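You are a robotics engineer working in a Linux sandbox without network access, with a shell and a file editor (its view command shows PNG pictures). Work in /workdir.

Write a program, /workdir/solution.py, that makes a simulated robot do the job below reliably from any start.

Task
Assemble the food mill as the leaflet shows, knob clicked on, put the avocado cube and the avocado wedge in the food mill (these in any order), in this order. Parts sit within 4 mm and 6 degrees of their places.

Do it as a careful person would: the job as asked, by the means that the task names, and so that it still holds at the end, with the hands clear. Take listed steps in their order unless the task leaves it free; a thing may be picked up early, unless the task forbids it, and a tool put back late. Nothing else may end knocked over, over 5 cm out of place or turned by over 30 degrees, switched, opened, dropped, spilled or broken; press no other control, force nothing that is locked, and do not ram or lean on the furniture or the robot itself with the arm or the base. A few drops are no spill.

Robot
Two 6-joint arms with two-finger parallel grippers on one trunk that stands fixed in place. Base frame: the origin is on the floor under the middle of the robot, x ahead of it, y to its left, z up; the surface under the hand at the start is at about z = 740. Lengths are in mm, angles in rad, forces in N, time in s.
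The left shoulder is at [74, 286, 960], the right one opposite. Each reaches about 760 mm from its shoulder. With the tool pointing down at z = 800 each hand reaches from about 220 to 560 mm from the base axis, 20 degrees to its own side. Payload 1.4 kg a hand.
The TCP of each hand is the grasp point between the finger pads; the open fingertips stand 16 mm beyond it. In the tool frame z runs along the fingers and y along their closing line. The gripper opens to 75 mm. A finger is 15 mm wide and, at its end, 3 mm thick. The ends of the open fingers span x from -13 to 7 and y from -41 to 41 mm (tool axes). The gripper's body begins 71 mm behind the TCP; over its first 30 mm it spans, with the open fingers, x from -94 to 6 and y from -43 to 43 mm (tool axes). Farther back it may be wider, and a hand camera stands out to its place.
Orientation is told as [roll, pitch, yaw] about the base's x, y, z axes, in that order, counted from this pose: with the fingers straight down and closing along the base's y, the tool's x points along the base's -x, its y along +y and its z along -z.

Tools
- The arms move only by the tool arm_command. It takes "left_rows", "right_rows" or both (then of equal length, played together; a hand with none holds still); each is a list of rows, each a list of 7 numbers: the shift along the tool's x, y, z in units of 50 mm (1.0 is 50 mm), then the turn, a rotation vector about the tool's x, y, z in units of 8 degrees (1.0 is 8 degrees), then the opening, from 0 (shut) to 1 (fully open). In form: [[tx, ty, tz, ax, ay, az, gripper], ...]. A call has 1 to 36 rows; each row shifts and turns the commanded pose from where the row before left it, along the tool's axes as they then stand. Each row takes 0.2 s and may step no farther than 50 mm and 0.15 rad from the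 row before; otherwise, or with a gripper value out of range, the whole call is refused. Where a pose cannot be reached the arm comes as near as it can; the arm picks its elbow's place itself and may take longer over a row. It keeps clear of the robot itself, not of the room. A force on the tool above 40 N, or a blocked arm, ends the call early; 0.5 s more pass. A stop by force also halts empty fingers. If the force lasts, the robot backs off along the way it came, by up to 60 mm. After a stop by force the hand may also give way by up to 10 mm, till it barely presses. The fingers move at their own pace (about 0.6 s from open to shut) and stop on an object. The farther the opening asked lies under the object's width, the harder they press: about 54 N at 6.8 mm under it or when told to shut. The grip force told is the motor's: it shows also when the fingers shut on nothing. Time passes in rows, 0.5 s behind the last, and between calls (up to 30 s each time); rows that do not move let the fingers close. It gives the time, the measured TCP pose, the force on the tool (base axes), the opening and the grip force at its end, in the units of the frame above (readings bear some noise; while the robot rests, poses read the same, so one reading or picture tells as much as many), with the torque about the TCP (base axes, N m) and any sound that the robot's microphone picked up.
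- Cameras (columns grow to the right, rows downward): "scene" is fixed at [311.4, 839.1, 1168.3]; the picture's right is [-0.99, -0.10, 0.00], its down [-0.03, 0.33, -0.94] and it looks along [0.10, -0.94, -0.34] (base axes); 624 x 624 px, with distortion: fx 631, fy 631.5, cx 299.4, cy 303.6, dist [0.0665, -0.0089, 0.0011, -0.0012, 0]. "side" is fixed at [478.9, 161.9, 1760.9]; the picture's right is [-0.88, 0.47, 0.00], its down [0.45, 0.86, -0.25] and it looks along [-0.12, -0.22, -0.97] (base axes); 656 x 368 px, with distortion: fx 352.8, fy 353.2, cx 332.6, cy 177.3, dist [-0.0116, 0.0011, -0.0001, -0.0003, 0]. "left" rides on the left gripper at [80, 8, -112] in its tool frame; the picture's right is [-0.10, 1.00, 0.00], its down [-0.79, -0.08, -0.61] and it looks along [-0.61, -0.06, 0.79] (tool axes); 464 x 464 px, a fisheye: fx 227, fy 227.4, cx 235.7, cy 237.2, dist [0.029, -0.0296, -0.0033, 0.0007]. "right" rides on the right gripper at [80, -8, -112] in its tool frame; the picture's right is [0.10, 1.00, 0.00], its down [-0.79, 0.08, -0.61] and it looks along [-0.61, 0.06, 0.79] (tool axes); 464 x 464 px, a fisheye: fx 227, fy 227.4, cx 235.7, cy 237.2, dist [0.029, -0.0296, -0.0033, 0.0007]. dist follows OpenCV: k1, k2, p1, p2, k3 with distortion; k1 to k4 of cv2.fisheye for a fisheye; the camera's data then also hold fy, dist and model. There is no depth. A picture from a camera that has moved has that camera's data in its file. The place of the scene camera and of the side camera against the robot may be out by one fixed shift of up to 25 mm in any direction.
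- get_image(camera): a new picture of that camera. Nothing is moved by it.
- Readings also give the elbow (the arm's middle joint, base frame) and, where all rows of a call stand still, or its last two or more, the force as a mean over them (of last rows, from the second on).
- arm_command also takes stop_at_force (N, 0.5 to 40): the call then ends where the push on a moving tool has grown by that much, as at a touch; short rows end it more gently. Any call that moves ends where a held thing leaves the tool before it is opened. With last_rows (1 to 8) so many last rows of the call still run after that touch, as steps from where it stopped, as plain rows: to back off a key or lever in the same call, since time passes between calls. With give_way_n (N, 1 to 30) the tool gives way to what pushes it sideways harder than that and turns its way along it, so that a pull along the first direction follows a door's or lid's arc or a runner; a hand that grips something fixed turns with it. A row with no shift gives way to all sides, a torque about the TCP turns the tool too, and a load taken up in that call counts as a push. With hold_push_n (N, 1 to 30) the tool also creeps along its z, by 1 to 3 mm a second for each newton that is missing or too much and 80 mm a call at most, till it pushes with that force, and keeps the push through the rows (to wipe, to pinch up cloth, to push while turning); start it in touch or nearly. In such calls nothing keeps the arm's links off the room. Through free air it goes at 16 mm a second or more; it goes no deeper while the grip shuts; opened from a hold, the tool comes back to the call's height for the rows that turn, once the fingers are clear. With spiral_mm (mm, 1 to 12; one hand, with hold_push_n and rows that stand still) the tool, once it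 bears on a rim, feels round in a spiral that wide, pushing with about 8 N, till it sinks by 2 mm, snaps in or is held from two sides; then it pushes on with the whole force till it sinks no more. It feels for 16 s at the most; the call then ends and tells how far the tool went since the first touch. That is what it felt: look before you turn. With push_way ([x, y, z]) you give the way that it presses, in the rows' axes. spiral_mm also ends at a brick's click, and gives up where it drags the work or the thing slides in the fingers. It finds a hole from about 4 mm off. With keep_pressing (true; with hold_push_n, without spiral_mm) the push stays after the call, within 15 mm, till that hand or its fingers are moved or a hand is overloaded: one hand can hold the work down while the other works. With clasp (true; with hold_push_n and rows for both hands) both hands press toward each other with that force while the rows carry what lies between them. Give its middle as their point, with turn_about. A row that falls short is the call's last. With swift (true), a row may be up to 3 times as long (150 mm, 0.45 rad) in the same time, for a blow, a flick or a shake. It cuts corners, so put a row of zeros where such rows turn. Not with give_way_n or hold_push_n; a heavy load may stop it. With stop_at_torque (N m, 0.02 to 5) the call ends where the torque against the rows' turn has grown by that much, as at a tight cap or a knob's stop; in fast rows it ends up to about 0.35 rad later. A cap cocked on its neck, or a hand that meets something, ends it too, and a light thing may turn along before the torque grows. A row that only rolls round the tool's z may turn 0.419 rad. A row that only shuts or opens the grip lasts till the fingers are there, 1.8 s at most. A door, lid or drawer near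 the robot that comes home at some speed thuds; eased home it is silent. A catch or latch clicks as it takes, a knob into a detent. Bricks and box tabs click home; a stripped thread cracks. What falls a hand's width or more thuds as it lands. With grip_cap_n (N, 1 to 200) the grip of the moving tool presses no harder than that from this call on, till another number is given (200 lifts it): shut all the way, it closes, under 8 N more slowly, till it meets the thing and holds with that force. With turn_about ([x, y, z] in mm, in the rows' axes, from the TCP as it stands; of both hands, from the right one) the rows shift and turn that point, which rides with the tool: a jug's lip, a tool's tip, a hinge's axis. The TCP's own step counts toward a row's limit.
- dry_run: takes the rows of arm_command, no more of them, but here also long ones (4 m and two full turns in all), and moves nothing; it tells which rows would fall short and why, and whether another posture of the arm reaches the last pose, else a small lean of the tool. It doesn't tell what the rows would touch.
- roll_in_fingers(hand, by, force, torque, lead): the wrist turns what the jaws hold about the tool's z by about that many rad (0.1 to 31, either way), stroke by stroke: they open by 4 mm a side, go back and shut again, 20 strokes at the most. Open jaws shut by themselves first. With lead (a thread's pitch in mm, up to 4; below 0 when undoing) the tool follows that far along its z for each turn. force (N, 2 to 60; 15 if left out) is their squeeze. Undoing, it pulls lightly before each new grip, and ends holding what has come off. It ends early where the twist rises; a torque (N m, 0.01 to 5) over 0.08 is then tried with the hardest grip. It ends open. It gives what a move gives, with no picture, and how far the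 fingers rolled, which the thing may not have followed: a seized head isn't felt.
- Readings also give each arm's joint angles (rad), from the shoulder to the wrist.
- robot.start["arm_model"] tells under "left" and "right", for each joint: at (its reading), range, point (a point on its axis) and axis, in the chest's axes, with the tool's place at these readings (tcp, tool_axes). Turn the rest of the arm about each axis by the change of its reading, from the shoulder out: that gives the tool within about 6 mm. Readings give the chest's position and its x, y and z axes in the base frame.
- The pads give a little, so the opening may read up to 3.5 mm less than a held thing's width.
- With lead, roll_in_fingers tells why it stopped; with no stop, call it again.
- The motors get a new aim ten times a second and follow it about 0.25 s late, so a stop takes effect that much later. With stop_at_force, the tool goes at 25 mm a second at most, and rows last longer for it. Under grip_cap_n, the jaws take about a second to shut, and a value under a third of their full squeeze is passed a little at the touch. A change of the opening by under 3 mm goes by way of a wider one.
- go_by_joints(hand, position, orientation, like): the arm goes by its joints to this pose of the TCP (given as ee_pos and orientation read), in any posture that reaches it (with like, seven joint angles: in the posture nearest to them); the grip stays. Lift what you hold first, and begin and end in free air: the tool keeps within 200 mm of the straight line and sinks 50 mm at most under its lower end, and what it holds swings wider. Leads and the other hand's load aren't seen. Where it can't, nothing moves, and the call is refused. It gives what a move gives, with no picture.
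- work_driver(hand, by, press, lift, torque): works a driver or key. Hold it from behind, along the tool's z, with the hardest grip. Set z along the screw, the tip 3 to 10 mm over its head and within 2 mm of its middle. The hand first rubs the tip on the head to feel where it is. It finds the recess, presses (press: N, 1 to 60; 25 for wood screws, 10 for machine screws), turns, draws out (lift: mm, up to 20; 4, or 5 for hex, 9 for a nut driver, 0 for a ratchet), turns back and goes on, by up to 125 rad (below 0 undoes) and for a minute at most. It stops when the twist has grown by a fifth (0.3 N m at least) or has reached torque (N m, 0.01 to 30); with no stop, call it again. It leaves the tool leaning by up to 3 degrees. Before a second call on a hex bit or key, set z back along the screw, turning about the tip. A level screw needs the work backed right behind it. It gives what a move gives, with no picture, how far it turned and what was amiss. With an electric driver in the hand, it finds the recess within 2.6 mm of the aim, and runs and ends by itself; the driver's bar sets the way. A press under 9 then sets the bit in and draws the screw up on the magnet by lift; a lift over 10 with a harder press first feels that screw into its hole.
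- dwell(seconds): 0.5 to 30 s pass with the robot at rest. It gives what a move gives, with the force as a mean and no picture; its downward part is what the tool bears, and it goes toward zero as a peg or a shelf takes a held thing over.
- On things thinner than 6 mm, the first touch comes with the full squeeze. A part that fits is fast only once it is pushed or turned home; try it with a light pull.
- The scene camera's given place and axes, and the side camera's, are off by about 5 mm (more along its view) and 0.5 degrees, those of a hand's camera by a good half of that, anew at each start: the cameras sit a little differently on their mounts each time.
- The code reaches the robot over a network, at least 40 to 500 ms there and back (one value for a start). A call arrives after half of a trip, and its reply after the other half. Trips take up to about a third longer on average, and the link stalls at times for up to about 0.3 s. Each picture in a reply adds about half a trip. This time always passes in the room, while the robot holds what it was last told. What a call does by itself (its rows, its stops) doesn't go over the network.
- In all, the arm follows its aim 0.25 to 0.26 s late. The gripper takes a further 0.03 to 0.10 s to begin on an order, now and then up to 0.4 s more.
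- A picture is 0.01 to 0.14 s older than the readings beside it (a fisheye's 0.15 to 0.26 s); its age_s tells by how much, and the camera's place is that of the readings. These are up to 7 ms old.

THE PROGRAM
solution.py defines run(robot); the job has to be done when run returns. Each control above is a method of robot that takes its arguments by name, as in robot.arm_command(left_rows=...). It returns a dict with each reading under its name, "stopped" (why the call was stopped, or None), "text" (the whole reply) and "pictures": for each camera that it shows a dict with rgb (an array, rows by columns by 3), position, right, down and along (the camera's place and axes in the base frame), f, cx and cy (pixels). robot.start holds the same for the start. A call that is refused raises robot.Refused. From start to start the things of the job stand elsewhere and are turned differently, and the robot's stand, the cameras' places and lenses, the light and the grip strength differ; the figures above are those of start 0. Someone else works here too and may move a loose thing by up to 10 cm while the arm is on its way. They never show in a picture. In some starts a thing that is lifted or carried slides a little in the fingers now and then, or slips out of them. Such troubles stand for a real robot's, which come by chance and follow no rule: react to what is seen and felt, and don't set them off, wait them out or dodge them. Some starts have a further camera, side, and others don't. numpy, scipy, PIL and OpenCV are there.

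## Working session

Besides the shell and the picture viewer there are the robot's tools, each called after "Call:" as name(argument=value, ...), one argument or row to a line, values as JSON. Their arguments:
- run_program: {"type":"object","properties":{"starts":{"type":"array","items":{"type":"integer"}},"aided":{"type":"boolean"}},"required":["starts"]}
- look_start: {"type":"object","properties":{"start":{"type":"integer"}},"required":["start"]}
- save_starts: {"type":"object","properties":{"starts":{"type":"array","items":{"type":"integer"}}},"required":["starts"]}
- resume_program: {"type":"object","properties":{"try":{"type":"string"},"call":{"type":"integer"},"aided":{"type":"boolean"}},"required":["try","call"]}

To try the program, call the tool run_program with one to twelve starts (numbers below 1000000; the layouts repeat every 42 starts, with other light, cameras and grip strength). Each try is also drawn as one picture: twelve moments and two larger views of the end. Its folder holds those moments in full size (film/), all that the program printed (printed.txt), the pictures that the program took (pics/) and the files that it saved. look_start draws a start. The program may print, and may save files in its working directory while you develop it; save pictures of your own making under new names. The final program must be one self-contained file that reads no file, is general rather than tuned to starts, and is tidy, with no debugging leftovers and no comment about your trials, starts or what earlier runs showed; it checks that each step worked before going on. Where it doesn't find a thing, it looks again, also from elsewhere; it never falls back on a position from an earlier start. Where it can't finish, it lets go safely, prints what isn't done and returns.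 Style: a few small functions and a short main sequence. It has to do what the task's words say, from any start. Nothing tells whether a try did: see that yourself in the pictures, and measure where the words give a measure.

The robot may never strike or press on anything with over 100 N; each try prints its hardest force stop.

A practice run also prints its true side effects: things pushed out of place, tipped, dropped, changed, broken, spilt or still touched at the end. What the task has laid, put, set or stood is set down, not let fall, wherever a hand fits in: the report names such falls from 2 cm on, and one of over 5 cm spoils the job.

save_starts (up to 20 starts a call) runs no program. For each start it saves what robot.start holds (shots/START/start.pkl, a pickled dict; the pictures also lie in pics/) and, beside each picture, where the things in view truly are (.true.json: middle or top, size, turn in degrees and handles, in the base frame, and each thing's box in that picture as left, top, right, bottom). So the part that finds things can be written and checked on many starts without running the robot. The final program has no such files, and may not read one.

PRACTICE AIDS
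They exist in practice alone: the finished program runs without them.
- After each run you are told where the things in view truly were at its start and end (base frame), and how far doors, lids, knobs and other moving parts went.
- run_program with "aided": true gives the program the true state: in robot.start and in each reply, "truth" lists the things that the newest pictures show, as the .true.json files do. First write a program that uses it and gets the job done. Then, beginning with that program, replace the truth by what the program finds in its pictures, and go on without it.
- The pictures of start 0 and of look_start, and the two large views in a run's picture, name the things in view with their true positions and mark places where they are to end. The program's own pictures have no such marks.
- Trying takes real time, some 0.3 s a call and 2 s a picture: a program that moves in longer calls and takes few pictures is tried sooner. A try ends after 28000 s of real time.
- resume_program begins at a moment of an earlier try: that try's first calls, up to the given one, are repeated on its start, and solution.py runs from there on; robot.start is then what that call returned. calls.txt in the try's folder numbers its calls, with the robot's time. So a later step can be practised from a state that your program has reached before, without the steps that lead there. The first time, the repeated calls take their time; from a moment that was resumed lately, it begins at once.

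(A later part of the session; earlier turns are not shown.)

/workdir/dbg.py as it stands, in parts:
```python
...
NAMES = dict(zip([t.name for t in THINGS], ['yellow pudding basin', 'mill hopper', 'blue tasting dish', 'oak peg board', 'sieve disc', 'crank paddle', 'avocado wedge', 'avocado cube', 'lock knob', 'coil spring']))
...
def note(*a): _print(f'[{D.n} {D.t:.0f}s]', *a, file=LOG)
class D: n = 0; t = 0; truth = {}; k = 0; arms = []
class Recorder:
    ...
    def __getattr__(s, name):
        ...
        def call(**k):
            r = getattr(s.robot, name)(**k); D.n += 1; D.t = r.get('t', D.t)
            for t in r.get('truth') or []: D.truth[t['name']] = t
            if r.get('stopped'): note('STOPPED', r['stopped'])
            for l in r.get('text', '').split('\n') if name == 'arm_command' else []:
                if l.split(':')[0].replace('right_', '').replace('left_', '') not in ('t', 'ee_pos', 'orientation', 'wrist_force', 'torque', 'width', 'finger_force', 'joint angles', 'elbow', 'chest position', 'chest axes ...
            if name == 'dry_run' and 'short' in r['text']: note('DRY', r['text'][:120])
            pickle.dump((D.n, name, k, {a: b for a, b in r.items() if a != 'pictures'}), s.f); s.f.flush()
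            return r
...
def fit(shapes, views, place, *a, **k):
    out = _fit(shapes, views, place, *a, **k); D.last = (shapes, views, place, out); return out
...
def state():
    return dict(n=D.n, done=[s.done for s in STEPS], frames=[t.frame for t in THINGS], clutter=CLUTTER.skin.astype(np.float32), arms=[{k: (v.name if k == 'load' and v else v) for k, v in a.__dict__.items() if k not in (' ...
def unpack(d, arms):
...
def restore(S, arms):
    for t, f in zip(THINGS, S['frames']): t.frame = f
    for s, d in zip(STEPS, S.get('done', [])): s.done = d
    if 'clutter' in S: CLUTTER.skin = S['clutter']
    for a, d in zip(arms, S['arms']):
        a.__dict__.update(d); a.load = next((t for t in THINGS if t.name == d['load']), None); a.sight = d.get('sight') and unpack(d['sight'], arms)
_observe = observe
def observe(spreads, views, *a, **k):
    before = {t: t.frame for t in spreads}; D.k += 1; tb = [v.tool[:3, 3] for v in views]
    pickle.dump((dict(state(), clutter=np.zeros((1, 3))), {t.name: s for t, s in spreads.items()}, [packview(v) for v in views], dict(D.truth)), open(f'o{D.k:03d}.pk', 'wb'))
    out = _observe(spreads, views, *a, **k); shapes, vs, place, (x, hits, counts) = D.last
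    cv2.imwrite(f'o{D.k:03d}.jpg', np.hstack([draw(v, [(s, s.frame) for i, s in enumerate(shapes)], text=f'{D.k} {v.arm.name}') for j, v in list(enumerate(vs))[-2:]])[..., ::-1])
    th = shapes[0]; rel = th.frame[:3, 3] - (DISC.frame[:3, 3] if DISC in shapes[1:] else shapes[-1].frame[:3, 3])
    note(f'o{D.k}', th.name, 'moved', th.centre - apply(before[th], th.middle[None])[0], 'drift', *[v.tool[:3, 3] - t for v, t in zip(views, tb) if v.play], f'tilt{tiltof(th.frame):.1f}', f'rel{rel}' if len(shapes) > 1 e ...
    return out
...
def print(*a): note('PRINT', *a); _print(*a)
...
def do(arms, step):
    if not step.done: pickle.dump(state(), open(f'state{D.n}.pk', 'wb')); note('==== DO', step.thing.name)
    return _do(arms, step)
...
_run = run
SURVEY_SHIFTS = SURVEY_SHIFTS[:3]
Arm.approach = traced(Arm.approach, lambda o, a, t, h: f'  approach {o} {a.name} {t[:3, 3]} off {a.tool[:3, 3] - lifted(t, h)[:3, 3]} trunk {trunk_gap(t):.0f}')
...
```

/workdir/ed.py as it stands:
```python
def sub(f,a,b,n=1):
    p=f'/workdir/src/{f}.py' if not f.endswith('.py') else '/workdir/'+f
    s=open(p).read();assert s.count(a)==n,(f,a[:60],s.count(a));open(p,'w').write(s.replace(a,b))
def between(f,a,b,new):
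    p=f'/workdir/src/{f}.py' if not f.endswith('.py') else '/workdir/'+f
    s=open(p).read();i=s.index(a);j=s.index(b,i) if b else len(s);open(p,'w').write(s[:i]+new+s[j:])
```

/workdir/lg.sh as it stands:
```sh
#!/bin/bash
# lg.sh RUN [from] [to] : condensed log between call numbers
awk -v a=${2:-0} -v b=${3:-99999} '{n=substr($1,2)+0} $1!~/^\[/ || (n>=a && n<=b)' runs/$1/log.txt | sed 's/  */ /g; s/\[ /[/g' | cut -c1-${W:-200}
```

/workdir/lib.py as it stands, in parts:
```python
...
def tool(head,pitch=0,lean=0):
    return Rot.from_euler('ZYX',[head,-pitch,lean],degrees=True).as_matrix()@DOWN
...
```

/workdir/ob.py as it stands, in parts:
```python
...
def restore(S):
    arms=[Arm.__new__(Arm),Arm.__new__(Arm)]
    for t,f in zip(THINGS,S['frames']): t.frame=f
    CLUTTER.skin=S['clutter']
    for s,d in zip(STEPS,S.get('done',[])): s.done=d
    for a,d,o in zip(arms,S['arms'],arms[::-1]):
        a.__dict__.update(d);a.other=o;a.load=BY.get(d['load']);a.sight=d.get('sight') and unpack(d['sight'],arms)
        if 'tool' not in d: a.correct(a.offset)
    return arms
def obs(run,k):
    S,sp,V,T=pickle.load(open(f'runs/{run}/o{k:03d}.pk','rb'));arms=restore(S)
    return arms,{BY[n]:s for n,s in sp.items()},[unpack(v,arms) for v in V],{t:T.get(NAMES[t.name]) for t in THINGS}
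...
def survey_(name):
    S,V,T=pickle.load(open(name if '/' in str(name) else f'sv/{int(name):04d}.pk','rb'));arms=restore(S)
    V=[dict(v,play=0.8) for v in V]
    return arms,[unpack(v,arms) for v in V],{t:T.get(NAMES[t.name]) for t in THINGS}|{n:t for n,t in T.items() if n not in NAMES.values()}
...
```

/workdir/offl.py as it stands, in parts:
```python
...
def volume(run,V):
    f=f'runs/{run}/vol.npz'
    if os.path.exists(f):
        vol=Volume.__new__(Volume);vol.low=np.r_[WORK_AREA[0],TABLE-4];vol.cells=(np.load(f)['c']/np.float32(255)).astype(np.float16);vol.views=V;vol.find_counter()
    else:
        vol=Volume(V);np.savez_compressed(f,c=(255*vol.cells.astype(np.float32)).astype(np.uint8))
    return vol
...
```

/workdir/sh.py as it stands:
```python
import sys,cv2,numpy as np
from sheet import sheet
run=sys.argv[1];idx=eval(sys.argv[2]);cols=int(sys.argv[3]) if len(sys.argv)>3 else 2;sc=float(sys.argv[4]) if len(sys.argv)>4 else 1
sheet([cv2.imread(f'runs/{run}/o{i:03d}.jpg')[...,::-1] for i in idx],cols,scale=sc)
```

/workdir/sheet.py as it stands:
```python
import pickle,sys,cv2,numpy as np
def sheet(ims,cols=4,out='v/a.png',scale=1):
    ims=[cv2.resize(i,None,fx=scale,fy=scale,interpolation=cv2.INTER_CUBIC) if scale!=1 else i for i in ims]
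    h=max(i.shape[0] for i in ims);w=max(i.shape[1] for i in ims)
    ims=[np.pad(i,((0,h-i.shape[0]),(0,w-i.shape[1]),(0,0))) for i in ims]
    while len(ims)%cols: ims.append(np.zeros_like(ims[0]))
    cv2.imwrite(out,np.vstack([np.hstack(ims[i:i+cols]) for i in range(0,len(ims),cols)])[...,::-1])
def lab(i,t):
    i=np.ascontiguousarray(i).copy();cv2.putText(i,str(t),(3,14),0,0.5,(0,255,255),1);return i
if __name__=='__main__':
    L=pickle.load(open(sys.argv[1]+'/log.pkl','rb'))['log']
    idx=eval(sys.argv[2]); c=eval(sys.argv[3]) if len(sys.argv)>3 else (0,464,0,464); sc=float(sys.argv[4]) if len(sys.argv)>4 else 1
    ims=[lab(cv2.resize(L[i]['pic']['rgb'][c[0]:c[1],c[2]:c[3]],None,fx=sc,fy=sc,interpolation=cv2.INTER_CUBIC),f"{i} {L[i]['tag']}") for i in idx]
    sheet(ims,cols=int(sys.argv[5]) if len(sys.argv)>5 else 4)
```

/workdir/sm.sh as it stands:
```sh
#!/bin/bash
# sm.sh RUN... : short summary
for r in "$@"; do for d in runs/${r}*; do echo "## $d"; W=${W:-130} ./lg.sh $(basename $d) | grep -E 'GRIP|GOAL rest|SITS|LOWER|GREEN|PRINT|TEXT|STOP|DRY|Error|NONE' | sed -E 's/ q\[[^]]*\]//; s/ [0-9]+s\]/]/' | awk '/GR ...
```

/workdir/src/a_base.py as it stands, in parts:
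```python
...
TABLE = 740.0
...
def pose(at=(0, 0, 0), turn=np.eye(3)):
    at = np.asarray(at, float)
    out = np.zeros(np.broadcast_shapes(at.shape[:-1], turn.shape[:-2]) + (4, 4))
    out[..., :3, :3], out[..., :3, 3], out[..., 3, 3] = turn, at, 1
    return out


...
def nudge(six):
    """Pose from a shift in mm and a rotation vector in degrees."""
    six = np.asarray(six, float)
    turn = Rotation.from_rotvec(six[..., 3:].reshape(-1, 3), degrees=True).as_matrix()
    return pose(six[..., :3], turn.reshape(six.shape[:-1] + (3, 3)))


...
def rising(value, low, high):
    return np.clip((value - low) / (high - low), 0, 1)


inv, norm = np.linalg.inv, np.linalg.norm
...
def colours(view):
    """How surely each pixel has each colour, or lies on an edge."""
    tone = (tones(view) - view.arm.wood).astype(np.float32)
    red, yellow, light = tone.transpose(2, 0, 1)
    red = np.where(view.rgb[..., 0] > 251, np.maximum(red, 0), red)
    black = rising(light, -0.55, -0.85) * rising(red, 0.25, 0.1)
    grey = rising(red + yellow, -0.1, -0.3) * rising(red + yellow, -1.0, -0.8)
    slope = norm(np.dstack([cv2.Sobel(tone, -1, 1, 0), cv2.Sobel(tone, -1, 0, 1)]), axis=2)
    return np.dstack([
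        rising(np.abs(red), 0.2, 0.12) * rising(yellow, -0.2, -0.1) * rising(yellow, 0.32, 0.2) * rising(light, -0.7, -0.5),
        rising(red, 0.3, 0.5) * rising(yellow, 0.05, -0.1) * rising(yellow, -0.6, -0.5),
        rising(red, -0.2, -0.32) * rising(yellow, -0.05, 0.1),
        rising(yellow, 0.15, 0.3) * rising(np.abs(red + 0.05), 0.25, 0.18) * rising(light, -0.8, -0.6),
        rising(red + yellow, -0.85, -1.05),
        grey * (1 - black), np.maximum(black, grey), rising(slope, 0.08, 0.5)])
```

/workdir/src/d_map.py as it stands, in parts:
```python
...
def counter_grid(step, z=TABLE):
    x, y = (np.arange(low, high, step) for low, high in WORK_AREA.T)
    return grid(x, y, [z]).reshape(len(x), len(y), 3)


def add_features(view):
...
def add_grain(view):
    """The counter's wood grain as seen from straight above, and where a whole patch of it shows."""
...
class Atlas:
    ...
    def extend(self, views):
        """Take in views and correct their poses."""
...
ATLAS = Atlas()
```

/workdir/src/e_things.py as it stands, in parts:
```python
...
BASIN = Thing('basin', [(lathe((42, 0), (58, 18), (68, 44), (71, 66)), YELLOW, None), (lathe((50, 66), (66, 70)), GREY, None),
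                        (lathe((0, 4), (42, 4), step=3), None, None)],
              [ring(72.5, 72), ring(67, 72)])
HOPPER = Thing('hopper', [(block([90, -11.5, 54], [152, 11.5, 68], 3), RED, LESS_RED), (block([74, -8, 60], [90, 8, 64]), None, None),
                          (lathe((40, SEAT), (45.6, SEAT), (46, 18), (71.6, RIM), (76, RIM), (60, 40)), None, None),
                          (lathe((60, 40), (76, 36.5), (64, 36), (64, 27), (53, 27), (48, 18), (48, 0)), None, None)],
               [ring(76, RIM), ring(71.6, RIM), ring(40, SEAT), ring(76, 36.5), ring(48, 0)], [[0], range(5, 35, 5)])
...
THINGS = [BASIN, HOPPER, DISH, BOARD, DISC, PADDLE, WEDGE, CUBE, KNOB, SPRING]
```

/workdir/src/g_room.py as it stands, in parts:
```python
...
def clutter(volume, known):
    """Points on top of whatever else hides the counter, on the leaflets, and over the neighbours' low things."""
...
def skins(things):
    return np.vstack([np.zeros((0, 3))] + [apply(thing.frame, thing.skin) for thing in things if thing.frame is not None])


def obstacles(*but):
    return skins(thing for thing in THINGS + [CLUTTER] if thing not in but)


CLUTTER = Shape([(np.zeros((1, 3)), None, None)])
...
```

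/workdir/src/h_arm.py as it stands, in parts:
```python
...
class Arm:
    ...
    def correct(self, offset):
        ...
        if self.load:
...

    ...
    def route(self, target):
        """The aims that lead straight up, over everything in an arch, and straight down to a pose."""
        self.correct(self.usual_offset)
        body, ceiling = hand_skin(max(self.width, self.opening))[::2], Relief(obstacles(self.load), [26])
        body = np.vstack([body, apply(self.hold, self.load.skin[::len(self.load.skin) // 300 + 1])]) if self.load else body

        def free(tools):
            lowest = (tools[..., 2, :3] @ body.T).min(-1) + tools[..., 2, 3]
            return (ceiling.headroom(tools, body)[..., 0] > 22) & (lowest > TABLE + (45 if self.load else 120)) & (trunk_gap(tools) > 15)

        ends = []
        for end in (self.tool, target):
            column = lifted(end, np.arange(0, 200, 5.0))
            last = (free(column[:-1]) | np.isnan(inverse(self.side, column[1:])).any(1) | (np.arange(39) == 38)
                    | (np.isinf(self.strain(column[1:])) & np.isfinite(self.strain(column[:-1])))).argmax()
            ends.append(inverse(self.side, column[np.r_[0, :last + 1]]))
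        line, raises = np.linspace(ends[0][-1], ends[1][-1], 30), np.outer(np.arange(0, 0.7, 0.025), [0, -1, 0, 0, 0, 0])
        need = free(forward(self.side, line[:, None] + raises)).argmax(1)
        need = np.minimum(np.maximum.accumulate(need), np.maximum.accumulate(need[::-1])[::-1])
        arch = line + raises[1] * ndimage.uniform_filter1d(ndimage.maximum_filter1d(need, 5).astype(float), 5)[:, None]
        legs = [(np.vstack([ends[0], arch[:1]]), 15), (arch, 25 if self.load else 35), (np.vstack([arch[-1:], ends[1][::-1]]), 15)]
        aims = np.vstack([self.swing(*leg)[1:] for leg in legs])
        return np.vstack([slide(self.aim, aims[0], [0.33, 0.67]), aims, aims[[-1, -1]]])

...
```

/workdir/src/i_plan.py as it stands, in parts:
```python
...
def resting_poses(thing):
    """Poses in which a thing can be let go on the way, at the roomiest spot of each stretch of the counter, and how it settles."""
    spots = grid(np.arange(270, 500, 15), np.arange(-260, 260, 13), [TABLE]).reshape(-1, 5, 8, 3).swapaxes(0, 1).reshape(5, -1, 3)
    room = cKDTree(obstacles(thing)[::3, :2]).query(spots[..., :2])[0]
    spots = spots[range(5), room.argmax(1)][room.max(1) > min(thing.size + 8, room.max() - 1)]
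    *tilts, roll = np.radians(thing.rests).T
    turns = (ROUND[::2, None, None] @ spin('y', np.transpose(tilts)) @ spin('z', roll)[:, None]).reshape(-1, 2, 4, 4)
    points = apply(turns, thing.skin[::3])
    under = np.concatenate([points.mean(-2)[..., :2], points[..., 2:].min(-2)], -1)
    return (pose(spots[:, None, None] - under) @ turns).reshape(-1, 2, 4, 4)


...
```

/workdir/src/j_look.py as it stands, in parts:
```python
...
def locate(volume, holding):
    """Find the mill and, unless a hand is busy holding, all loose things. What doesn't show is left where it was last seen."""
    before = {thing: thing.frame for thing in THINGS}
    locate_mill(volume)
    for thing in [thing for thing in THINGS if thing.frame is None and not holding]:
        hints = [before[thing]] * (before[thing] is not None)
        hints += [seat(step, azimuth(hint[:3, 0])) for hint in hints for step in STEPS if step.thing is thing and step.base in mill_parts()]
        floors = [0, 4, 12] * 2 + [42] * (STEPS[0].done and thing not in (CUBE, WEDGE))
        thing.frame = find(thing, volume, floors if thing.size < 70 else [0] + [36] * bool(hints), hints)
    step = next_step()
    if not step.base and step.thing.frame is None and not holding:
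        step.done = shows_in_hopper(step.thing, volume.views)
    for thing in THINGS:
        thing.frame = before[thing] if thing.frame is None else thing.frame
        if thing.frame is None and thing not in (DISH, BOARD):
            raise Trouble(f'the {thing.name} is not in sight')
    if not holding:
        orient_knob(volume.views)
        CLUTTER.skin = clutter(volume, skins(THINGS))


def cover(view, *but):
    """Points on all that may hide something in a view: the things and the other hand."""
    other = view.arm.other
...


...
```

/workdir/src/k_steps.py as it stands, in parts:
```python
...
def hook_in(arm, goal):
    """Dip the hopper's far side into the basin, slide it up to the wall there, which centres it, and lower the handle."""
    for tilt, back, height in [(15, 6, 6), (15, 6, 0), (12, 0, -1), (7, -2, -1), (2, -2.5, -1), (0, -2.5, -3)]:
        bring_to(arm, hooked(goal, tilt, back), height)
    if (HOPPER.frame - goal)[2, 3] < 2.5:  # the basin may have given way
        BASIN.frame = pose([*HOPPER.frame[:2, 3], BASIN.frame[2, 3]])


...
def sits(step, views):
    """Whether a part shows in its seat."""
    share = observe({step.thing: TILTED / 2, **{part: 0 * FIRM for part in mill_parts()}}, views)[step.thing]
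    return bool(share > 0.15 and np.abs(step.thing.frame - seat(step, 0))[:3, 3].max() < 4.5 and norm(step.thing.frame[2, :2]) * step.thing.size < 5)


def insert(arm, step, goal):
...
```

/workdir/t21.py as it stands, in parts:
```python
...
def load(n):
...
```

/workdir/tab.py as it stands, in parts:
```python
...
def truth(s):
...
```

```bash
cd /workdir && cat > t27.py <<'E'
import pickle,sys,numpy as np
f=open(f'runs/{sys.argv[1]}/rec.pk','rb');a,b=int(sys.argv[2]),int(sys.argv[3]);h=sys.argv[4]
while 1:
    try: n,name,k,r=pickle.load(f)
    except EOFError: break
    if a<=n<=b and name!='dry_run':
        print(n,name[:5],len(k.get(h+'_rows',[])),r.get('t'),r.get(h+'_ee_pos'),r.get(h+'_wrist_force'),r.get(h+'_torque'),r.get(h+'_width'),r.get(h+'_finger_force'),*[(t['name'][-6:],t['centre'],t['tilt']) for t in r.get('truth') or [] if any(s in t['name'] for s in sys.argv[5:])])
E
python3 t27.py 028_start23 53 70 left hopper basin; echo; python3 t27.py 022_start23 53 63 left hopper basin; grep -h -E 'GRIP hopper|GOAL mill.*77[0-9]\.| o4 ' runs/02[28]*/log.txt | cut -c1-130
```

```text
53 get_i 0 None None None None None None (' basin', [393.0, -75.0, 776.0], 0) ('hopper', [454.0, 169.0, 774.0], 0)
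54 arm_c 6 136.7 [426.4, 233.9, 799.2] [1.2, 0.0, 0.5] [-0.01, 0.12, 0.04] 21.9 50.8 (' basin', [393.0, -75.0, 776.0], 0) ('hopper', [453.0, 169.0, 774.0], 0)
55 arm_c 4 138.0 [422.6, 234.7, 800.9] [0.0, -0.3, -1.9] [0.04, -0.05, 0.04] 21.9 51.1 (' basin', [393.0, -75.0, 776.0], 0) ('hopper', [449.0, 170.0, 775.0], 1)
56 arm_c 4 139.4 [415.7, 236.4, 807.3] [0.2, 0.1, -2.8] [0.12, 0.04, -0.03] 21.9 51.1 (' basin', [393.0, -75.0, 776.0], 0) ('hopper', [441.0, 172.0, 780.0], 3)
57 arm_c 4 140.8 [416.2, 236.4, 817.8] [-0.8, 0.3, -2.6] [0.12, 0.05, 0.0] 21.9 51.6 (' basin', [393.0, -75.0, 776.0], 0) ('hopper', [442.0, 172.0, 790.0], 2)
59 arm_c 20 145.7 [322.9, 34.8, 883.7] [-0.4, 4.9, -0.2] [0.05, -0.01, 0.2] 21.9 51.0 (' basin', [366.0, -155.0, 776.0], 0) ('hopper', [364.0, -14.0, 843.0], 11)
61 arm_c 0 151.6 [323.0, 34.7, 883.6] [-1.0, 4.5, 0.3] [0.1, 0.05, 0.19] 21.9 50.7 (' basin', [366.0, -155.0, 776.0], 0) ('hopper', [365.0, -14.0, 843.0], 11)
62 get_i 0 None None None None None None (' basin', [366.0, -155.0, 776.0], 0) ('hopper', [365.0, -14.0, 843.0], 11)
63 get_i 0 None None None None None None (' basin', [366.0, -155.0, 776.0], 0) ('hopper', [365.0, -14.0, 843.0], 11)
64 dwell 0 157.4 [323.1, 34.6, 883.6] [-0.9, 3.7, 0.8] [0.12, 0.07, 0.18] 21.9 51.1 (' basin', [366.0, -155.0, 776.0], 0) ('hopper', [365.0, -14.0, 843.0], 11)
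65 arm_c 0 161.7 [323.2, 34.5, 883.6] [-1.4, 3.5, -0.1] [0.11, 0.02, 0.18] 21.9 51.4 (' basin', [366.0, -155.0, 776.0], 0) ('hopper', [365.0, -15.0, 843.0], 11)
66 arm_c 0 163.4 [323.2, 34.5, 883.5] [-0.3, 4.1, 1.2] [0.09, 0.0, 0.15] 21.9 51.3 (' basin', [366.0, -155.0, 776.0], 0) ('hopper', [365.0, -15.0, 843.0], 11)
67 go_by 0 164.2 [323.2, 34.5, 883.5] [0.1, 4.4, 1.0] [0.1, 0.03, 0.18] 21.9 50.5 (' basin', [366.0, -155.0, 776.0], 0) ('hopper', [365.0, -15.0, 843.0], 11)
68 dwell 0 165.8 [323.3, 34.4, 883.5] [-0.5, 3.6, 1.1] [0.13, -0.01, 0.19] 21.9 51.4 (' basin', [366.0, -155.0, 776.0], 0) ('hopper', [365.0, -15.0, 843.0], 11)
69 arm_c 25 171.6 [266.5, 405.8, 990.8] [1.8, 0.7, -1.6] [0.04, 0.16, 0.04] 21.9 51.0 (' basin', [366.0, -155.0, 776.0], 0) ('hopper', [315.0, 427.0, 938.0], 26)
70 go_by 0 172.4 [266.8, 405.7, 990.8] [-1.2, -1.4, -3.3] [-0.01, 0.15, 0.03] 21.9 51.0 (' basin', [366.0, -155.0, 776.0], 0) ('hopper', [315.0, 427.0, 938.0], 26)

53 get_i 0 None None None None None None (' basin', [393.0, -75.0, 776.0], 0) ('hopper', [454.0, 169.0, 774.0], 0)
54 arm_c 6 136.3 [428.6, 235.0, 801.3] [-1.5, 0.1, 0.2] [0.03, 0.04, 0.02] 21.9 50.8 (' basin', [393.0, -75.0, 776.0], 0) ('hopper', [453.0, 169.0, 774.0], 0)
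55 arm_c 4 137.7 [426.1, 236.4, 803.4] [1.3, -0.7, -2.3] [0.09, -0.02, 0.01] 21.9 51.5 (' basin', [393.0, -75.0, 776.0], 0) ('hopper', [450.0, 171.0, 775.0], 1)
56 arm_c 4 139.0 [421.0, 237.6, 811.2] [1.1, -0.2, -3.1] [0.14, 0.03, -0.01] 21.9 51.1 (' basin', [393.0, -75.0, 776.0], 0) ('hopper', [444.0, 172.0, 782.0], 2)
57 arm_c 4 140.4 [420.5, 237.4, 821.5] [0.1, 0.2, -2.7] [0.1, 0.05, -0.04] 21.9 51.2 (' basin', [393.0, -75.0, 776.0], 0) ('hopper', [444.0, 172.0, 792.0], 2)
59 arm_c 19 145.0 [321.0, 17.0, 891.7] [-1.3, 1.8, -2.0] [0.13, 0.16, -0.01] 21.9 51.3 (' basin', [393.0, -75.0, 776.0], 0) ('hopper', [361.0, -39.0, 858.0], 2)
61 arm_c 0 150.5 [321.0, 16.9, 891.7] [-0.8, 1.7, -2.2] [0.11, 0.12, 0.0] 21.9 50.9 (' basin', [393.0, -75.0, 776.0], 0) ('hopper', [361.0, -39.0, 858.0], 2)
62 get_i 0 None None None None None None (' basin', [393.0, -75.0, 776.0], 0) ('hopper', [361.0, -39.0, 858.0], 2)
63 get_i 0 None None None None None None (' basin', [393.0, -75.0, 776.0], 0) ('hopper', [361.0, -39.0, 858.0], 2)
[44 92s] GRIP hopper left h-70 p10 q[ 0.3  0.6  1.7  0.7  1.4 -0.9] 0.1
[57 140s] GOAL mill [388.7 -94.6 777.5] h-50 p10 q[0.9 0.6 1.6 0.8 1.6 0. ] 0.0
[63 150s] o4 hopper moved [ 0.3 -0.4  0.5] drift [-0.2 -1.3  0.4] [ 0.8  0.6 -0.3] tilt2.2 rel[-6.3 10.1 83.3] hop0.58(260)/0.75(7
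[44 94s] GRIP hopper left h76 p10 q[-0.2  0.7  1.5  0.8  1.7  1.1] 0.4
[57 143s] GOAL mill [368.6  45.7 776.3] h-120 p10 q[ 0.9  0.7  1.4  0.9  1.4 -1.1] 0.2
[64 158s] o4 hopper moved [ 1.6 -0.1  0. ] drift [ 1.1 -0.8 -1.4] [0.2 1.2 0.8] tilt1.0 rel[ 0.   1.3 88.1] hop0.67(929)/0.66(602)
[44 104s] GRIP hopper left h-92 p-15 q[ 0.3  0.6  1.9  0.8  1.8 -1.2] 0.5
[57 157s] GOAL mill [382.8 111.7 775.2] h70 p-15 q[0.  0.6 1.7 0.9 1.3 1.2] 0.3
[63 173s] o4 hopper moved [-0.4  1.3 -0.8] drift [-0.3  1.8  0.7] [ 2.9 -0.1 -2.4] tilt2.4 rel[ 1.2  5.8 86.8] hop0.74(869)/0.63(7
[151 320s] GOAL mill [382.8 112.5 774.2] h70 p-15 q[0.  0.6 1.7 0.9 1.3 1.2] 0.3
[242 488s] GOAL mill [382.9 112.4 774.5] h70 p-16 q[0.  0.6 1.7 0.9 1.3 1.2] 0.3
[44 92s] GRIP hopper left h-9 p10 q[0.4 0.3 2.2 0.5 1.6 0.3] 0.0
[57 140s] GOAL mill [440.9 -30.3 776.3] h-60 p10 q[ 0.6  0.6  1.6  0.8  1.5 -0.4] 0.0
[63 150s] o4 hopper moved [ 0.8 -2.3 -0.8] drift [ 0.9 -2.2 -0.7] [ 1.  -1.5  0.1] tilt2.4 rel[-7.4  9.9 82.3] hop0.64(274)/0.58(6
[44 98s] GRIP hopper left h77 p35 q[0.2 0.6 1.8 0.7 2.2 1.6] 1.3
[57 148s] GOAL mill [426.5  -2.  777. ] h-0 p35 q[0.6 0.9 1.2 0.6 1.9 0.5] 0.3
[63 160s] o4 hopper moved [ 0.6 -0.3 -1.2] drift [-0.7  0.1 -1.1] [ 0.6 -0.5 -0.1] tilt1.6 rel[-4.8  3.2 82.8] hop0.72(875)/0.60(5
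[44 92s] GRIP hopper left h-70 p25 q[ 0.2  0.5  1.9  0.5  1.2 -1. ] 0.1
[57 141s] GOAL mill [389.3 -94.8 778.6] h-50 p25 q[0.9 0.4 1.9 0.4 1.6 0. ] 0.1
[63 152s] o4 hopper moved [-0.3 -2.1 -0.1] drift [ 0.3 -2.5 -1.4] [ 0.5  0.3 -0.1] tilt10.9 rel[-7.3 38.7 62.9] hop0.64(342)/0.68(
[88 212s] GOAL mill [ 358.  -174.2  778.6] h-60 p31 q[ 1.   0.5  1.8  0.3  1.5 -0. ] 0.1
[119 304s] GOAL mill [ 318.7 -243.7  779.3] h-60 p39 q[1.2 0.6 1.8 0.1 1.6 0.1] 0.2
[44 111s] GRIP hopper left h-84 p35 q[-0.1  0.4  2.1  0.6  1.  -1.5] 1.2
[57 166s] GOAL mill [545.1 -14.2 777.3] h-60 p35 q[ 0.4  0.6  1.6  0.4  1.2 -0.6] 0.3
[63 178s] o4 hopper moved [0.1 0.2 0.1] drift [ 0.3 -0.1 -0.2] [-0.7  0.6  0.2] tilt2.8 rel[-7.6 11.4 72.7] hop0.55(352)/0.72(782)
[44 104s] GRIP hopper left h-91 p-20 q[ 0.4  0.6  1.9  0.8  1.9 -1.2] 0.7
[57 158s] GOAL mill [382.8 111.9 776.8] h70 p-20 q[0.  0.6 1.7 1.  1.2 1.2] 0.5
[63 174s] o4 hopper moved [-0.6  3.   0. ] drift [-0.5  3.   1. ] [ 3.2  1.1 -2.5] tilt2.4 rel[ 0.1  5.9 81.7] hop0.74(885)/0.74(7
```

```bash
cd /workdir && cat > e5.py <<'E'
from ed import *
sub('a_base',"rising(red, -0.2, -0.32) * rising(yellow, -0.05, 0.1),","rising(red, -0.08, -0.16) * rising(yellow - red, 0.2, 0.32) * rising(yellow, -0.08, 0.04),")
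sub('h_arm','''self.load.skin) // 300 + 1])]) if self.load else body
''','''self.load.skin) // 300 + 1])]) if self.load else body
        room = 22 + (self.load.size / 4 if self.load else 0)  # a load sags
''')
sub('h_arm',"[..., 0] > 22) & (lowest > TABLE + (45 if self.load else 120))","[..., 0] > room) & (lowest > TABLE + (45 if self.load else 120))")
sub('k_steps','''    if (HOPPER.frame - goal)[2, 3] < 2.5:  # the basin may have given way
        BASIN.frame = pose([*HOPPER.frame[:2, 3], BASIN.frame[2, 3]])
''','')
sub('k_steps','''views)[step.thing]
    return bool(''','''views)[step.thing]
    if step.thing is HOPPER:  # the basin may have given way to it
        BASIN.frame = pose([*HOPPER.frame[:2, 3], BASIN.frame[2, 3]])
    return bool(''')
sub('j_look','''        CLUTTER.skin = clutter(volume, skins(THINGS))
''','''        CLUTTER.skin, CLUTTER.brink = clutter(volume, skins(THINGS)), counter_grid(3)[~volume.counter]
''')
sub('i_plan',"np.arange(270, 500, 15)","np.arange(270, 530, 15)")
sub('i_plan','''    room = cKDTree(obstacles(thing)[::3, :2]).query(spots[..., :2])[0]
''','''    room = np.minimum(cKDTree(obstacles(thing)[::3, :2]).query(spots[..., :2])[0], cKDTree(CLUTTER.brink).query(spots)[0] - 30)
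''')
sub('dbg.py',"for t in r.get('truth') or []: D.truth[t['name']] = t","""for t in r.get('truth') or []:
                o = D.truth.get(t['name']); D.truth[t['name']] = t
                if o and not any(NAMES[a.load.name] == t['name'] for a in D.arms if a.load) and t['name'] != 'food mill' and norm(np.subtract(t['centre'], o['centre'])) > 5 and (t['name'] != D.cur or norm(np.subtract(t['centre'], o['centre'])) > 25):
                    note('MOVED', t['name'], np.subtract(t['centre'], o['centre']))
                if any(NAMES[a.load.name] == t['name'] for a in D.arms if a.load): t['held'] = 1""")
sub('dbg.py',"class D: n = 0;","class D: cur = None; n = 0;")
sub('dbg.py',"note('==== DO', step.thing.name)","note('==== DO', step.thing.name); D.cur = NAMES[step.thing.name]")
sub('dbg.py',"clutter=CLUTTER.skin.astype(np.float32),","clutter=CLUTTER.skin.astype(np.float32), brink=getattr(CLUTTER, 'brink', np.zeros((1, 3)))[::3].astype(np.float32),")
sub('dbg.py',"dict(state(), clutter=np.zeros((1, 3)))","dict(state(), clutter=np.zeros((1, 3)), brink=np.zeros((1, 3)))")
sub('dbg.py',"    if 'clutter' in S: CLUTTER.skin = S['clutter']\n","    if 'clutter' in S: CLUTTER.skin = S['clutter']\n    CLUTTER.brink = S.get('brink', np.zeros((1, 3)))\n")
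sub('ob.py',"    CLUTTER.skin=S['clutter']\n","    CLUTTER.skin=S['clutter'];CLUTTER.brink=S.get('brink',np.zeros((1,3)))\n")
sub('dbg.py',"SURVEY_SHIFTS[:3]","SURVEY_SHIFTS[:4]")
E
python3 e5.py; sed -i 's/DRY|Error|NONE/DRY|Error|NONE|MOVED/' sm.sh; ./lg.sh 028_start0 204 295 | grep -v -E 'fingers' | cut -c1-200 | grep -E ' o[0-9]+ |LOWER|GRIP|GOAL|WATCH|best'
```

```text
[204 428s] GRIP spring right h-13 p-40 q[0.5 0.8 2. 0.9 1.1 0.6] 2.0
[207 434s] best_move spring [-4.5 0.3 0.4] 0deg
[207 434s] o28 spring moved [0.5 0.5 -0.1] drift tilt0.0 z740.5 spr0.69(35) T[194. -115. 750.] y-92 t0
[210 438s] best_move spring [-0.2 1.7 -2.9] 0deg
[210 438s] o29 spring moved [-0.1 -1. -0.4] drift [0.1 0.2 0. ] tilt0.0 z737.2 spr0.76(34)/0.79(43) T[194. -115. 750.] y-92 t0
[213 442s] best_move spring [-0.3 0.2 -3. ] 0deg
[213 442s] o30 spring moved [-0.8 0.4 -0.9] drift [-0.1 0.2 0. ] [-0.1 0.1 0.1] tilt0.0 z733.3 spr0.82(34)/0.86(42)/0.76(49) T[194. -115. 750.] y-92 t0
[217 450s] GOAL mill [427.3 -1.5 857.2] h150 p-40 q[1. 0.8 1.4 0.9 2.3 -1.6] 1.8
[222 466s] WATCHER [505.8 106.6 920. ] q[0.2 0.8 1.1 0.9 1. 0.2] room 38
[224 466s] best_move basin [0. 0. 0.] 0deg
[224 466s] best_move spring [0.7 -0.4 0.3] 5deg
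[224 466s] o31 spring moved [-2. 1.3 1. ] drift [-1. 0.8 -1. ] [-0.7 1.3 1.9] tilt5.0 rel[2.2 -0.2 146.9] spr0.97(23)/0.22(31) pad0.68(90)/0.70(214) T[428. -1. 945.] y71 t1
[228 473s] o32 spring moved [-0.5 1.3 0.3] drift [-0.5 1.3 0.4] [-0. 0. 0.1] tilt0.3 rel[1.5 0.1 116.9] spr0.93(24)/0.13(27) pad0.51(112)/0.72(214) T[428. -2. 916.] y71 t4
[232 477s] o33 spring moved [-0.6 -0.9 -0.2] drift [-0.6 -0.9 -0.2] [-0.1 -0. 0.1] tilt0.2 rel[2.3 -0.1 111.2] spr0.98(24)/0.24(24) pad0.59(124)/0.73(215) T[430. -1. 910.] y71 t4
[237 484s] o34 spring moved [2. -0.7 0.5] drift [1.9 -0.7 0.5] [0. 0.1 0. ] tilt1.9 rel[6.5 0.6 97.6] spr0.73(24)/0.09(27) pad0.58(139)/0.71(214) T[433. -1. 896.] y71 t2
[237 484s] LOWER 22.1
[240 489s] best_move basin [0. -1.5 0. ] 0deg
[240 489s] best_move spring [0.4 -0.2 2.1] 0deg
[240 489s] o35 spring moved [-1. -0.3 0.3] drift [-0.8 -0.5 -1.1] [-0.3 -0.9 1.2] tilt2.1 rel[-2.1 1.2 135. ] spr0.74(24)/0.09(26) pad0.59(115)/0.69(214) T[425. 0. 930.] y72 t6
[244 496s] o36 spring moved [-0.2 -0.9 0.3] drift [0. -1. 0.4] [-0. -0.1 0. ] tilt0.3 rel[2.5 -0.2 123.4] spr0.98(23)/0.38(20) pad0.53(123)/0.67(214) T[430. -1. 918.] y71 t4
[248 500s] o37 spring moved [0.9 -1.3 -0.7] drift [0.9 -1.3 -0.5] [0. 0.1 0. ] tilt0.2 rel[3.4 0.1 109.9] spr0.97(24)/0.36(23) pad0.56(135)/0.68(215) T[431. -1. 905.] y71 t4
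[253 509s] o38 spring moved [-0.9 1.7 0.2] drift [-0.9 1.7 0.2] [-0.1 -0.1 -0.1] tilt0.2 rel[1.2 2.2 122.1] spr0.98(24)/0.14(25) pad0.59(110)/0.68(215) T[429. 1. 917.] y72 t4
[257 515s] o39 spring moved [1.2 -0.4 0. ] drift [1.1 -0.3 0.1] [-0.1 -0. 0.1] tilt0.1 rel[2.5 1.6 109.4] spr0.84(24)/0.31(26) pad0.64(122)/0.70(215) T[429. 0. 905.] y72 t4
[262 520s] o40 spring moved [-1.1 0.3 0.2] drift [-1.1 0.3 0.3] [-0.2 0.1 -0. ] tilt1.6 rel[2.6 0.6 99.3] spr0.85(24)/0.18(19) pad0.56(128)/0.67(216) T[430. 0. 895.] y72 t2
[262 520s] LOWER 23.8
[265 525s] best_move basin [0. 0. 0.] 0deg
[265 525s] best_move spring [-0. 0. 0.] 0deg
[265 525s] o41 spring moved [-0.9 -0.1 0.4] drift [-0.9 -0.1 -0.9] [-0.7 -0.4 1.2] tilt1.6 rel[-1.6 4.5 129.3] spr0.82(24)/0.63(24) pad0.55(125)/0.67(217) T[427. 3. 924.] y72 t6
[269 531s] o42 spring moved [-1.2 -0.8 -0.1] drift [-1.2 -0.9 -0. ] [-0.1 -0. 0.1] tilt0.4 rel[0.1 -0.3 119.2] spr0.82(24)/0.15(16) pad0.59(118)/0.68(219) T[429. -1. 915.] y72 t4
[273 536s] o43 spring moved [0.3 0.4 0.1] drift [0.3 0.4 0.1] [0. 0. -0.] tilt0.2 rel[3.1 0.8 110. ] spr0.74(24)/0.33(23) pad0.65(129)/0.66(218) T[431. 1. 904.] y72 t4
[278 543s] o44 spring moved [1. -2.2 0.1] drift [1. -2.1 0.1] [0.1 0. 0. ] tilt0.3 rel[2.7 0.5 120.9] spr0.82(24)/0.13(24) pad0.50(126)/0.66(218) T[431. 0. 914.] y72 t4
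[282 548s] o45 spring moved [-0.5 1.2 -0.3] drift [-0.5 1.2 -0.4] [-0.1 -0. 0. ] tilt0.1 rel[1.7 2. 108.7] spr0.64(24)/0.36(20) pad0.56(121)/0.66(218) T[430. 2. 902.] y72 t4
[289 558s] o46 spring moved [0.3 1.2 0.3] drift [0.4 1.2 0.2] [-0.3 0.1 0. ] tilt0.0 rel[2.4 1.9 73.2] spr0.81(24)/0.30(25) pad0.28(154)/0.31(187) T[430. 1. 867.] y72 t4
[289 558s] LOWER -2.2
[294 566s] o47 spring moved [-0.4 0.3 0.4] drift [0.8 -1.7 -0.4] [0.1 -0. -0. ] tilt1.1 rel[2. 2.1 73.7] spr0.51(40)/0.28(46) pad0.61(161)/0.63(204) T[428. -1. 865.] y72 t0
```

```bash
cd /workdir && export OMP_NUM_THREADS=1 OPENBLAS_NUM_THREADS=1 && cat > t28.py <<'E'
from ob import *
import re
np.set_printoptions(precision=1,suppress=True,linewidth=200)
for run in sys.argv[1:]:
    arms0,V0,T=survey_(f'runs/{run}/survey44.pk')
    for v in V0: add_features(v);add_grain(v)
    st=state(run,44);F0={t:t.frame for t in THINGS}
    for k in range(1,70):
        try: arms,sp,V,T=obs(run,k)
        except FileNotFoundError: break
        if len(sp)>1 or len(V)!=3: continue
        th=list(sp)[0];fin=th.frame;out=[]
        for v in V:
            ATLAS.views=list(V0);ATLAS.ties=[]
            v.arm.offset=v.arm.usual_offset;v.correct(v.arm.offset);t0=v.tool[:3,3]
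            ATLAS.extend([v]);d=v.tool[:3,3]-t0
            th.frame=F0[th];c=th.centre
            x,h,n=fit([th],[v],lambda x,i,j:nudge(x)@F0[th],[4,4,0,0,0,0],(5,4,3,2,1.5),[cover(v,th)])
            out.append(f'{d}({sum(len(t[3]) for t in ATLAS.ties if t[2] is skew)},{sum(len(t[3]) for t in ATLAS.ties if t[2] is not skew)}) {x[:2]} {h.sum()/(n.sum()+1):.2f}')
        print(run[4:],k,th.name[-6:],f'z{F0[th][2,3]:.0f}/{fin[2,3]:.0f}',' | '.join(out),flush=True)
E
(python3 t28.py 028_start0 028_start23 > t28a.out &  python3 t28.py 028_start5 022_start8 > t28b.out; wait); cat t28a.out t28b.out | sed 's/  */ /g; s/\[ /[/g'
```

```text
start0 3 hopper z740/740 [0.6 0.8 0.8](136,15) [0. 0.5] 0.72 | [0.9 0.9 0.7](82,0) [0.6 0.9] 0.52 | [0.9 0.9 0.6](79,0) [0.5 0.7] 0.50
start0 11 disc z740/738 [-0. -0.7 -0.3](283,59) [-0. 0.2] 0.86 | [0.3 0.7 -0.2](172,30) [0.1 0.2] 0.77 | [0. 1.1 0.1](148,21) [0.2 -0. ] 0.79
start0 19 paddle z745/743 [0.4 0.2 1.4](114,37) [-0.4 0.8] 0.73 | [0.2 1.1 1.5](111,17) [-0.1 0.3] 0.75 | [0.1 1.7 0.7](66,2) [-0.6 0.3] 0.60
start0 22 paddle z745/745 [1.5 -0.1 0.2](44,5) [0.1 -0.3] 0.01 | [1. 0.5 -0. ](20,3) [0.3 -0.5] 0.01 | [0.7 0.6 0.2](16,3) [0. 0.] 0.00
start0 30 spring z740/734 [2.4 -0.8 -1.3](31,44) [-0.6 -0.5] 0.72 | [3. -1. -1.6](19,16) [-0.1 -0.1] 0.67 | [3.6 -1.3 -1.6](22,11) [-0.1 -0.1] 0.66
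start0 50 knob z739/740 [-0.9 2.8 -0.9](311,10) [0.2 -1.2] 0.92 | [-0. 2.7 -0.2](290,0) [1.6 -1.7] 0.69 | [-0.3 2.7 -0.3](285,0) [1.7 -1.8] 0.67
start0 57 wedge z742/746 [3.2 0. -1.4](59,51) [-1.3 0.4] 0.88 | [3.4 0. -0.9](33,28) [-1.5 0.1] 0.77 | [3.8 0. -0.7](22,18) [-1.5 0.2] 0.73
start0 64 o cube z742/741 [1.2 0.9 0.2](31,12) [-0.9 0.1] 0.81 | [2.3 0.8 0.6](16,5) [-0.3 0.1] 0.74 | [2.6 1. 0.6](13,1) [-0.5 0.1] 0.72
start23 3 hopper z741/741 [0.2 1.2 0.2](341,2) [0.6 1.7] 0.70 | [0.4 1.8 0.1](285,0) [0.9 1.9] 0.60 | [0.5 1.5 0.2](274,0) [1.1 2.5] 0.44
start23 13 disc z742/742 [-0.4 -0.9 -0.8](314,43) [0.3 -0. ] 0.82 | [0.2 -0.9 -0.8](277,43) [0.1 -0.1] 0.79 | [0.1 0.6 -0.6](207,32) [0.1 -0.3] 0.75
start23 21 paddle z744/751 [-0.4 2.2 -4.2](448,42) [1.3 -0.2] 0.64 | [0.3 3.4 -4. ](267,0) [2.9 -0.7] 0.53 | [-0.3 3.3 -4. ](162,0) [0.4 -1.3] 0.27
start23 24 paddle z744/747 [0.3 1.7 0. ](248,22) [0. 0.] 0.00 | [0.4 2.7 -0. ](182,20) [0. 0.] 0.00 | [0.1 3.3 -0.1](91,20) [0. 0.] 0.00
start23 34 spring z746/748 [-1.5 -1.8 -2.6](137,0) [2.5 0.1] 0.48 | [-1.4 0.5 -1.8](95,0) [2.5 5.7] 0.55 | [-0.7 0.2 -1.3](99,0) [3.6 5.5] 0.57
start23 37 spring z746/746 [1.8 2.5 -0.8](161,71) [0. 0.] 0.00 | [1.7 3.2 -0.6](106,8) [-0.2 -0.2] 0.04 | [1.2 3.2 -0.4](61,2) [0.1 0.2] 0.05
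start23 45 knob z739/740 [-0.4 0. -1.6](218,10) [-0.4 0.4] 0.86 | [-0.5 0.7 -1. ](120,0) [0.5 0.7] 0.74 | [-0.7 0.3 -1.1](99,0) [1. 0.7] 0.64
start5 3 hopper z741/741 [0.2 1.3 -0.7](166,214) [0.5 -0.2] 0.90 | [0.3 1.9 -0.3](128,195) [0.6 -0.3] 0.84 | [0.2 1.8 -0.4](60,149) [0.7 -0.3] 0.82
start5 11 disc z740/741 [0.3 -2.9 0.1](447,41) [-0.1 0.1] 0.82 | [1.3 -3.5 -0.3](332,13) [0.1 0. ] 0.83 | [1.7 -2.9 -0.2](276,9) [0.4 0.1] 0.78
start5 19 paddle z750/755 [0.6 2.9 -3.7](222,35) [0.4 -0.1] 0.85 | [1.3 4. -3.8](202,20) [0.6 -0.3] 0.73 | [-0.4 3.7 -3.6](86,0) [-0.7 -1. ] 0.63
start5 27 spring z740/741 [-0.2 2.7 -1. ](202,40) [-0.6 0.2] 0.68 | [0. 3.9 -1.4](131,19) [0.6 -1.4] 0.60 | [0.4 4.3 -1.4](84,3) [-0.8 0.8] 0.53
start5 35 knob z751/759 [-0.1 5. -6.9](98,0) [-0.9 -2.9] 0.82 | [3.3 3.4 -2.4](74,0) [0.5 -0.1] 0.20 | [0.5 4.4 -4.9](81,0) [-1.7 0.6] 0.27
start5 38 knob z751/753 [4. -2.6 -0.9](132,30) [-0. 0.] 0.00 | [4.7 -2.7 -0.7](35,9) [-0.4 0. ] 0.00 | [5.4 -2.9 -0.4](21,19) [-0.3 -0. ] 0.00
start5 45 wedge z742/749 [-0.5 3.8 -4.9](57,0) [-0.6 -2. ] 0.83 | [1.2 3.6 -3.5](45,0) [0.5 -3.9] 0.38 | [0.1 2.8 -2.8](40,0) [-0.8 -5.9] 0.43
start5 52 o cube z743/749 [0.4 2.5 -3.9](103,0) [0.8 -2.4] 0.39 | [1.4 1.9 -2.1](72,0) [1.5 -3. ] 0.31 | [1.7 1.5 -1.4](45,0) [3.1 -1.8] 0.28
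start8 3 hopper z740/738 [-0.7 2.1 0.4](142,109) [-0.1 0.2] 0.68 | [-1.1 2.2 0.3](85,86) [-0.1 0. ] 0.50 | [-1.3 2.2 0.3](74,72) [-0.1 -0.2] 0.46
start8 11 disc z742/741 [-0.9 -2.1 0.7](294,61) [-0.2 -0.3] 0.81 | [0.6 -1.7 1.2](221,54) [-0.1 -0.6] 0.79 | [0.3 -1.7 -0.1](133,36) [-0.2 -0.9] 0.77
start8 21 paddle z745/749 [1.8 0.6 -1.6](85,35) [0.1 0.5] 0.66 | [1.9 1.5 -1.6](57,15) [-0.1 0.5] 0.60 | [1.2 1.4 -0.5](41,5) [-0.1 -0.6] 0.45
start8 29 spring z740/746 [0.8 2.4 -4. ](120,0) [1.3 -4.1] 0.66 | [0.6 2.8 -4.8](153,0) [2.2 -6.3] 0.61 | [-0.3 2.7 -4.5](142,0) [-0.2 0.2] 0.49
start8 39 knob z758/757 [0.1 -1.5 0.6](76,50) [0.6 0.4] 0.62 | [0.1 -1.6 0.2](36,14) [-0.2 0. ] 0.45 | [0.4 -1.2 0.2](28,8) [-3.6 -0.4] 0.36
start8 42 knob z758/754 [2.6 -1.9 -0.1](25,18) [0. 0.1] 0.00 | [2. -0.9 0.6](6,8) [-0. -0.1] 0.00 | [3.4 -2.4 0.2](8,7) [0. 0.] 0.00
start8 49 wedge z743/747 [2.7 -2.1 -0.6](64,74) [-0.7 -0.1] 0.97 | [2.8 -2.3 -0.3](52,19) [-1.3 0.2] 0.76 | [1.6 -1.7 0.3](23,10) [-2.2 0.2] 0.60
```

```bash
cd /workdir && export OMP_NUM_THREADS=1 OPENBLAS_NUM_THREADS=1 && python3 sh.py 028_start0 "[28,30,31,33,34,46]" 2 0.8
```

```text
(no output)
```

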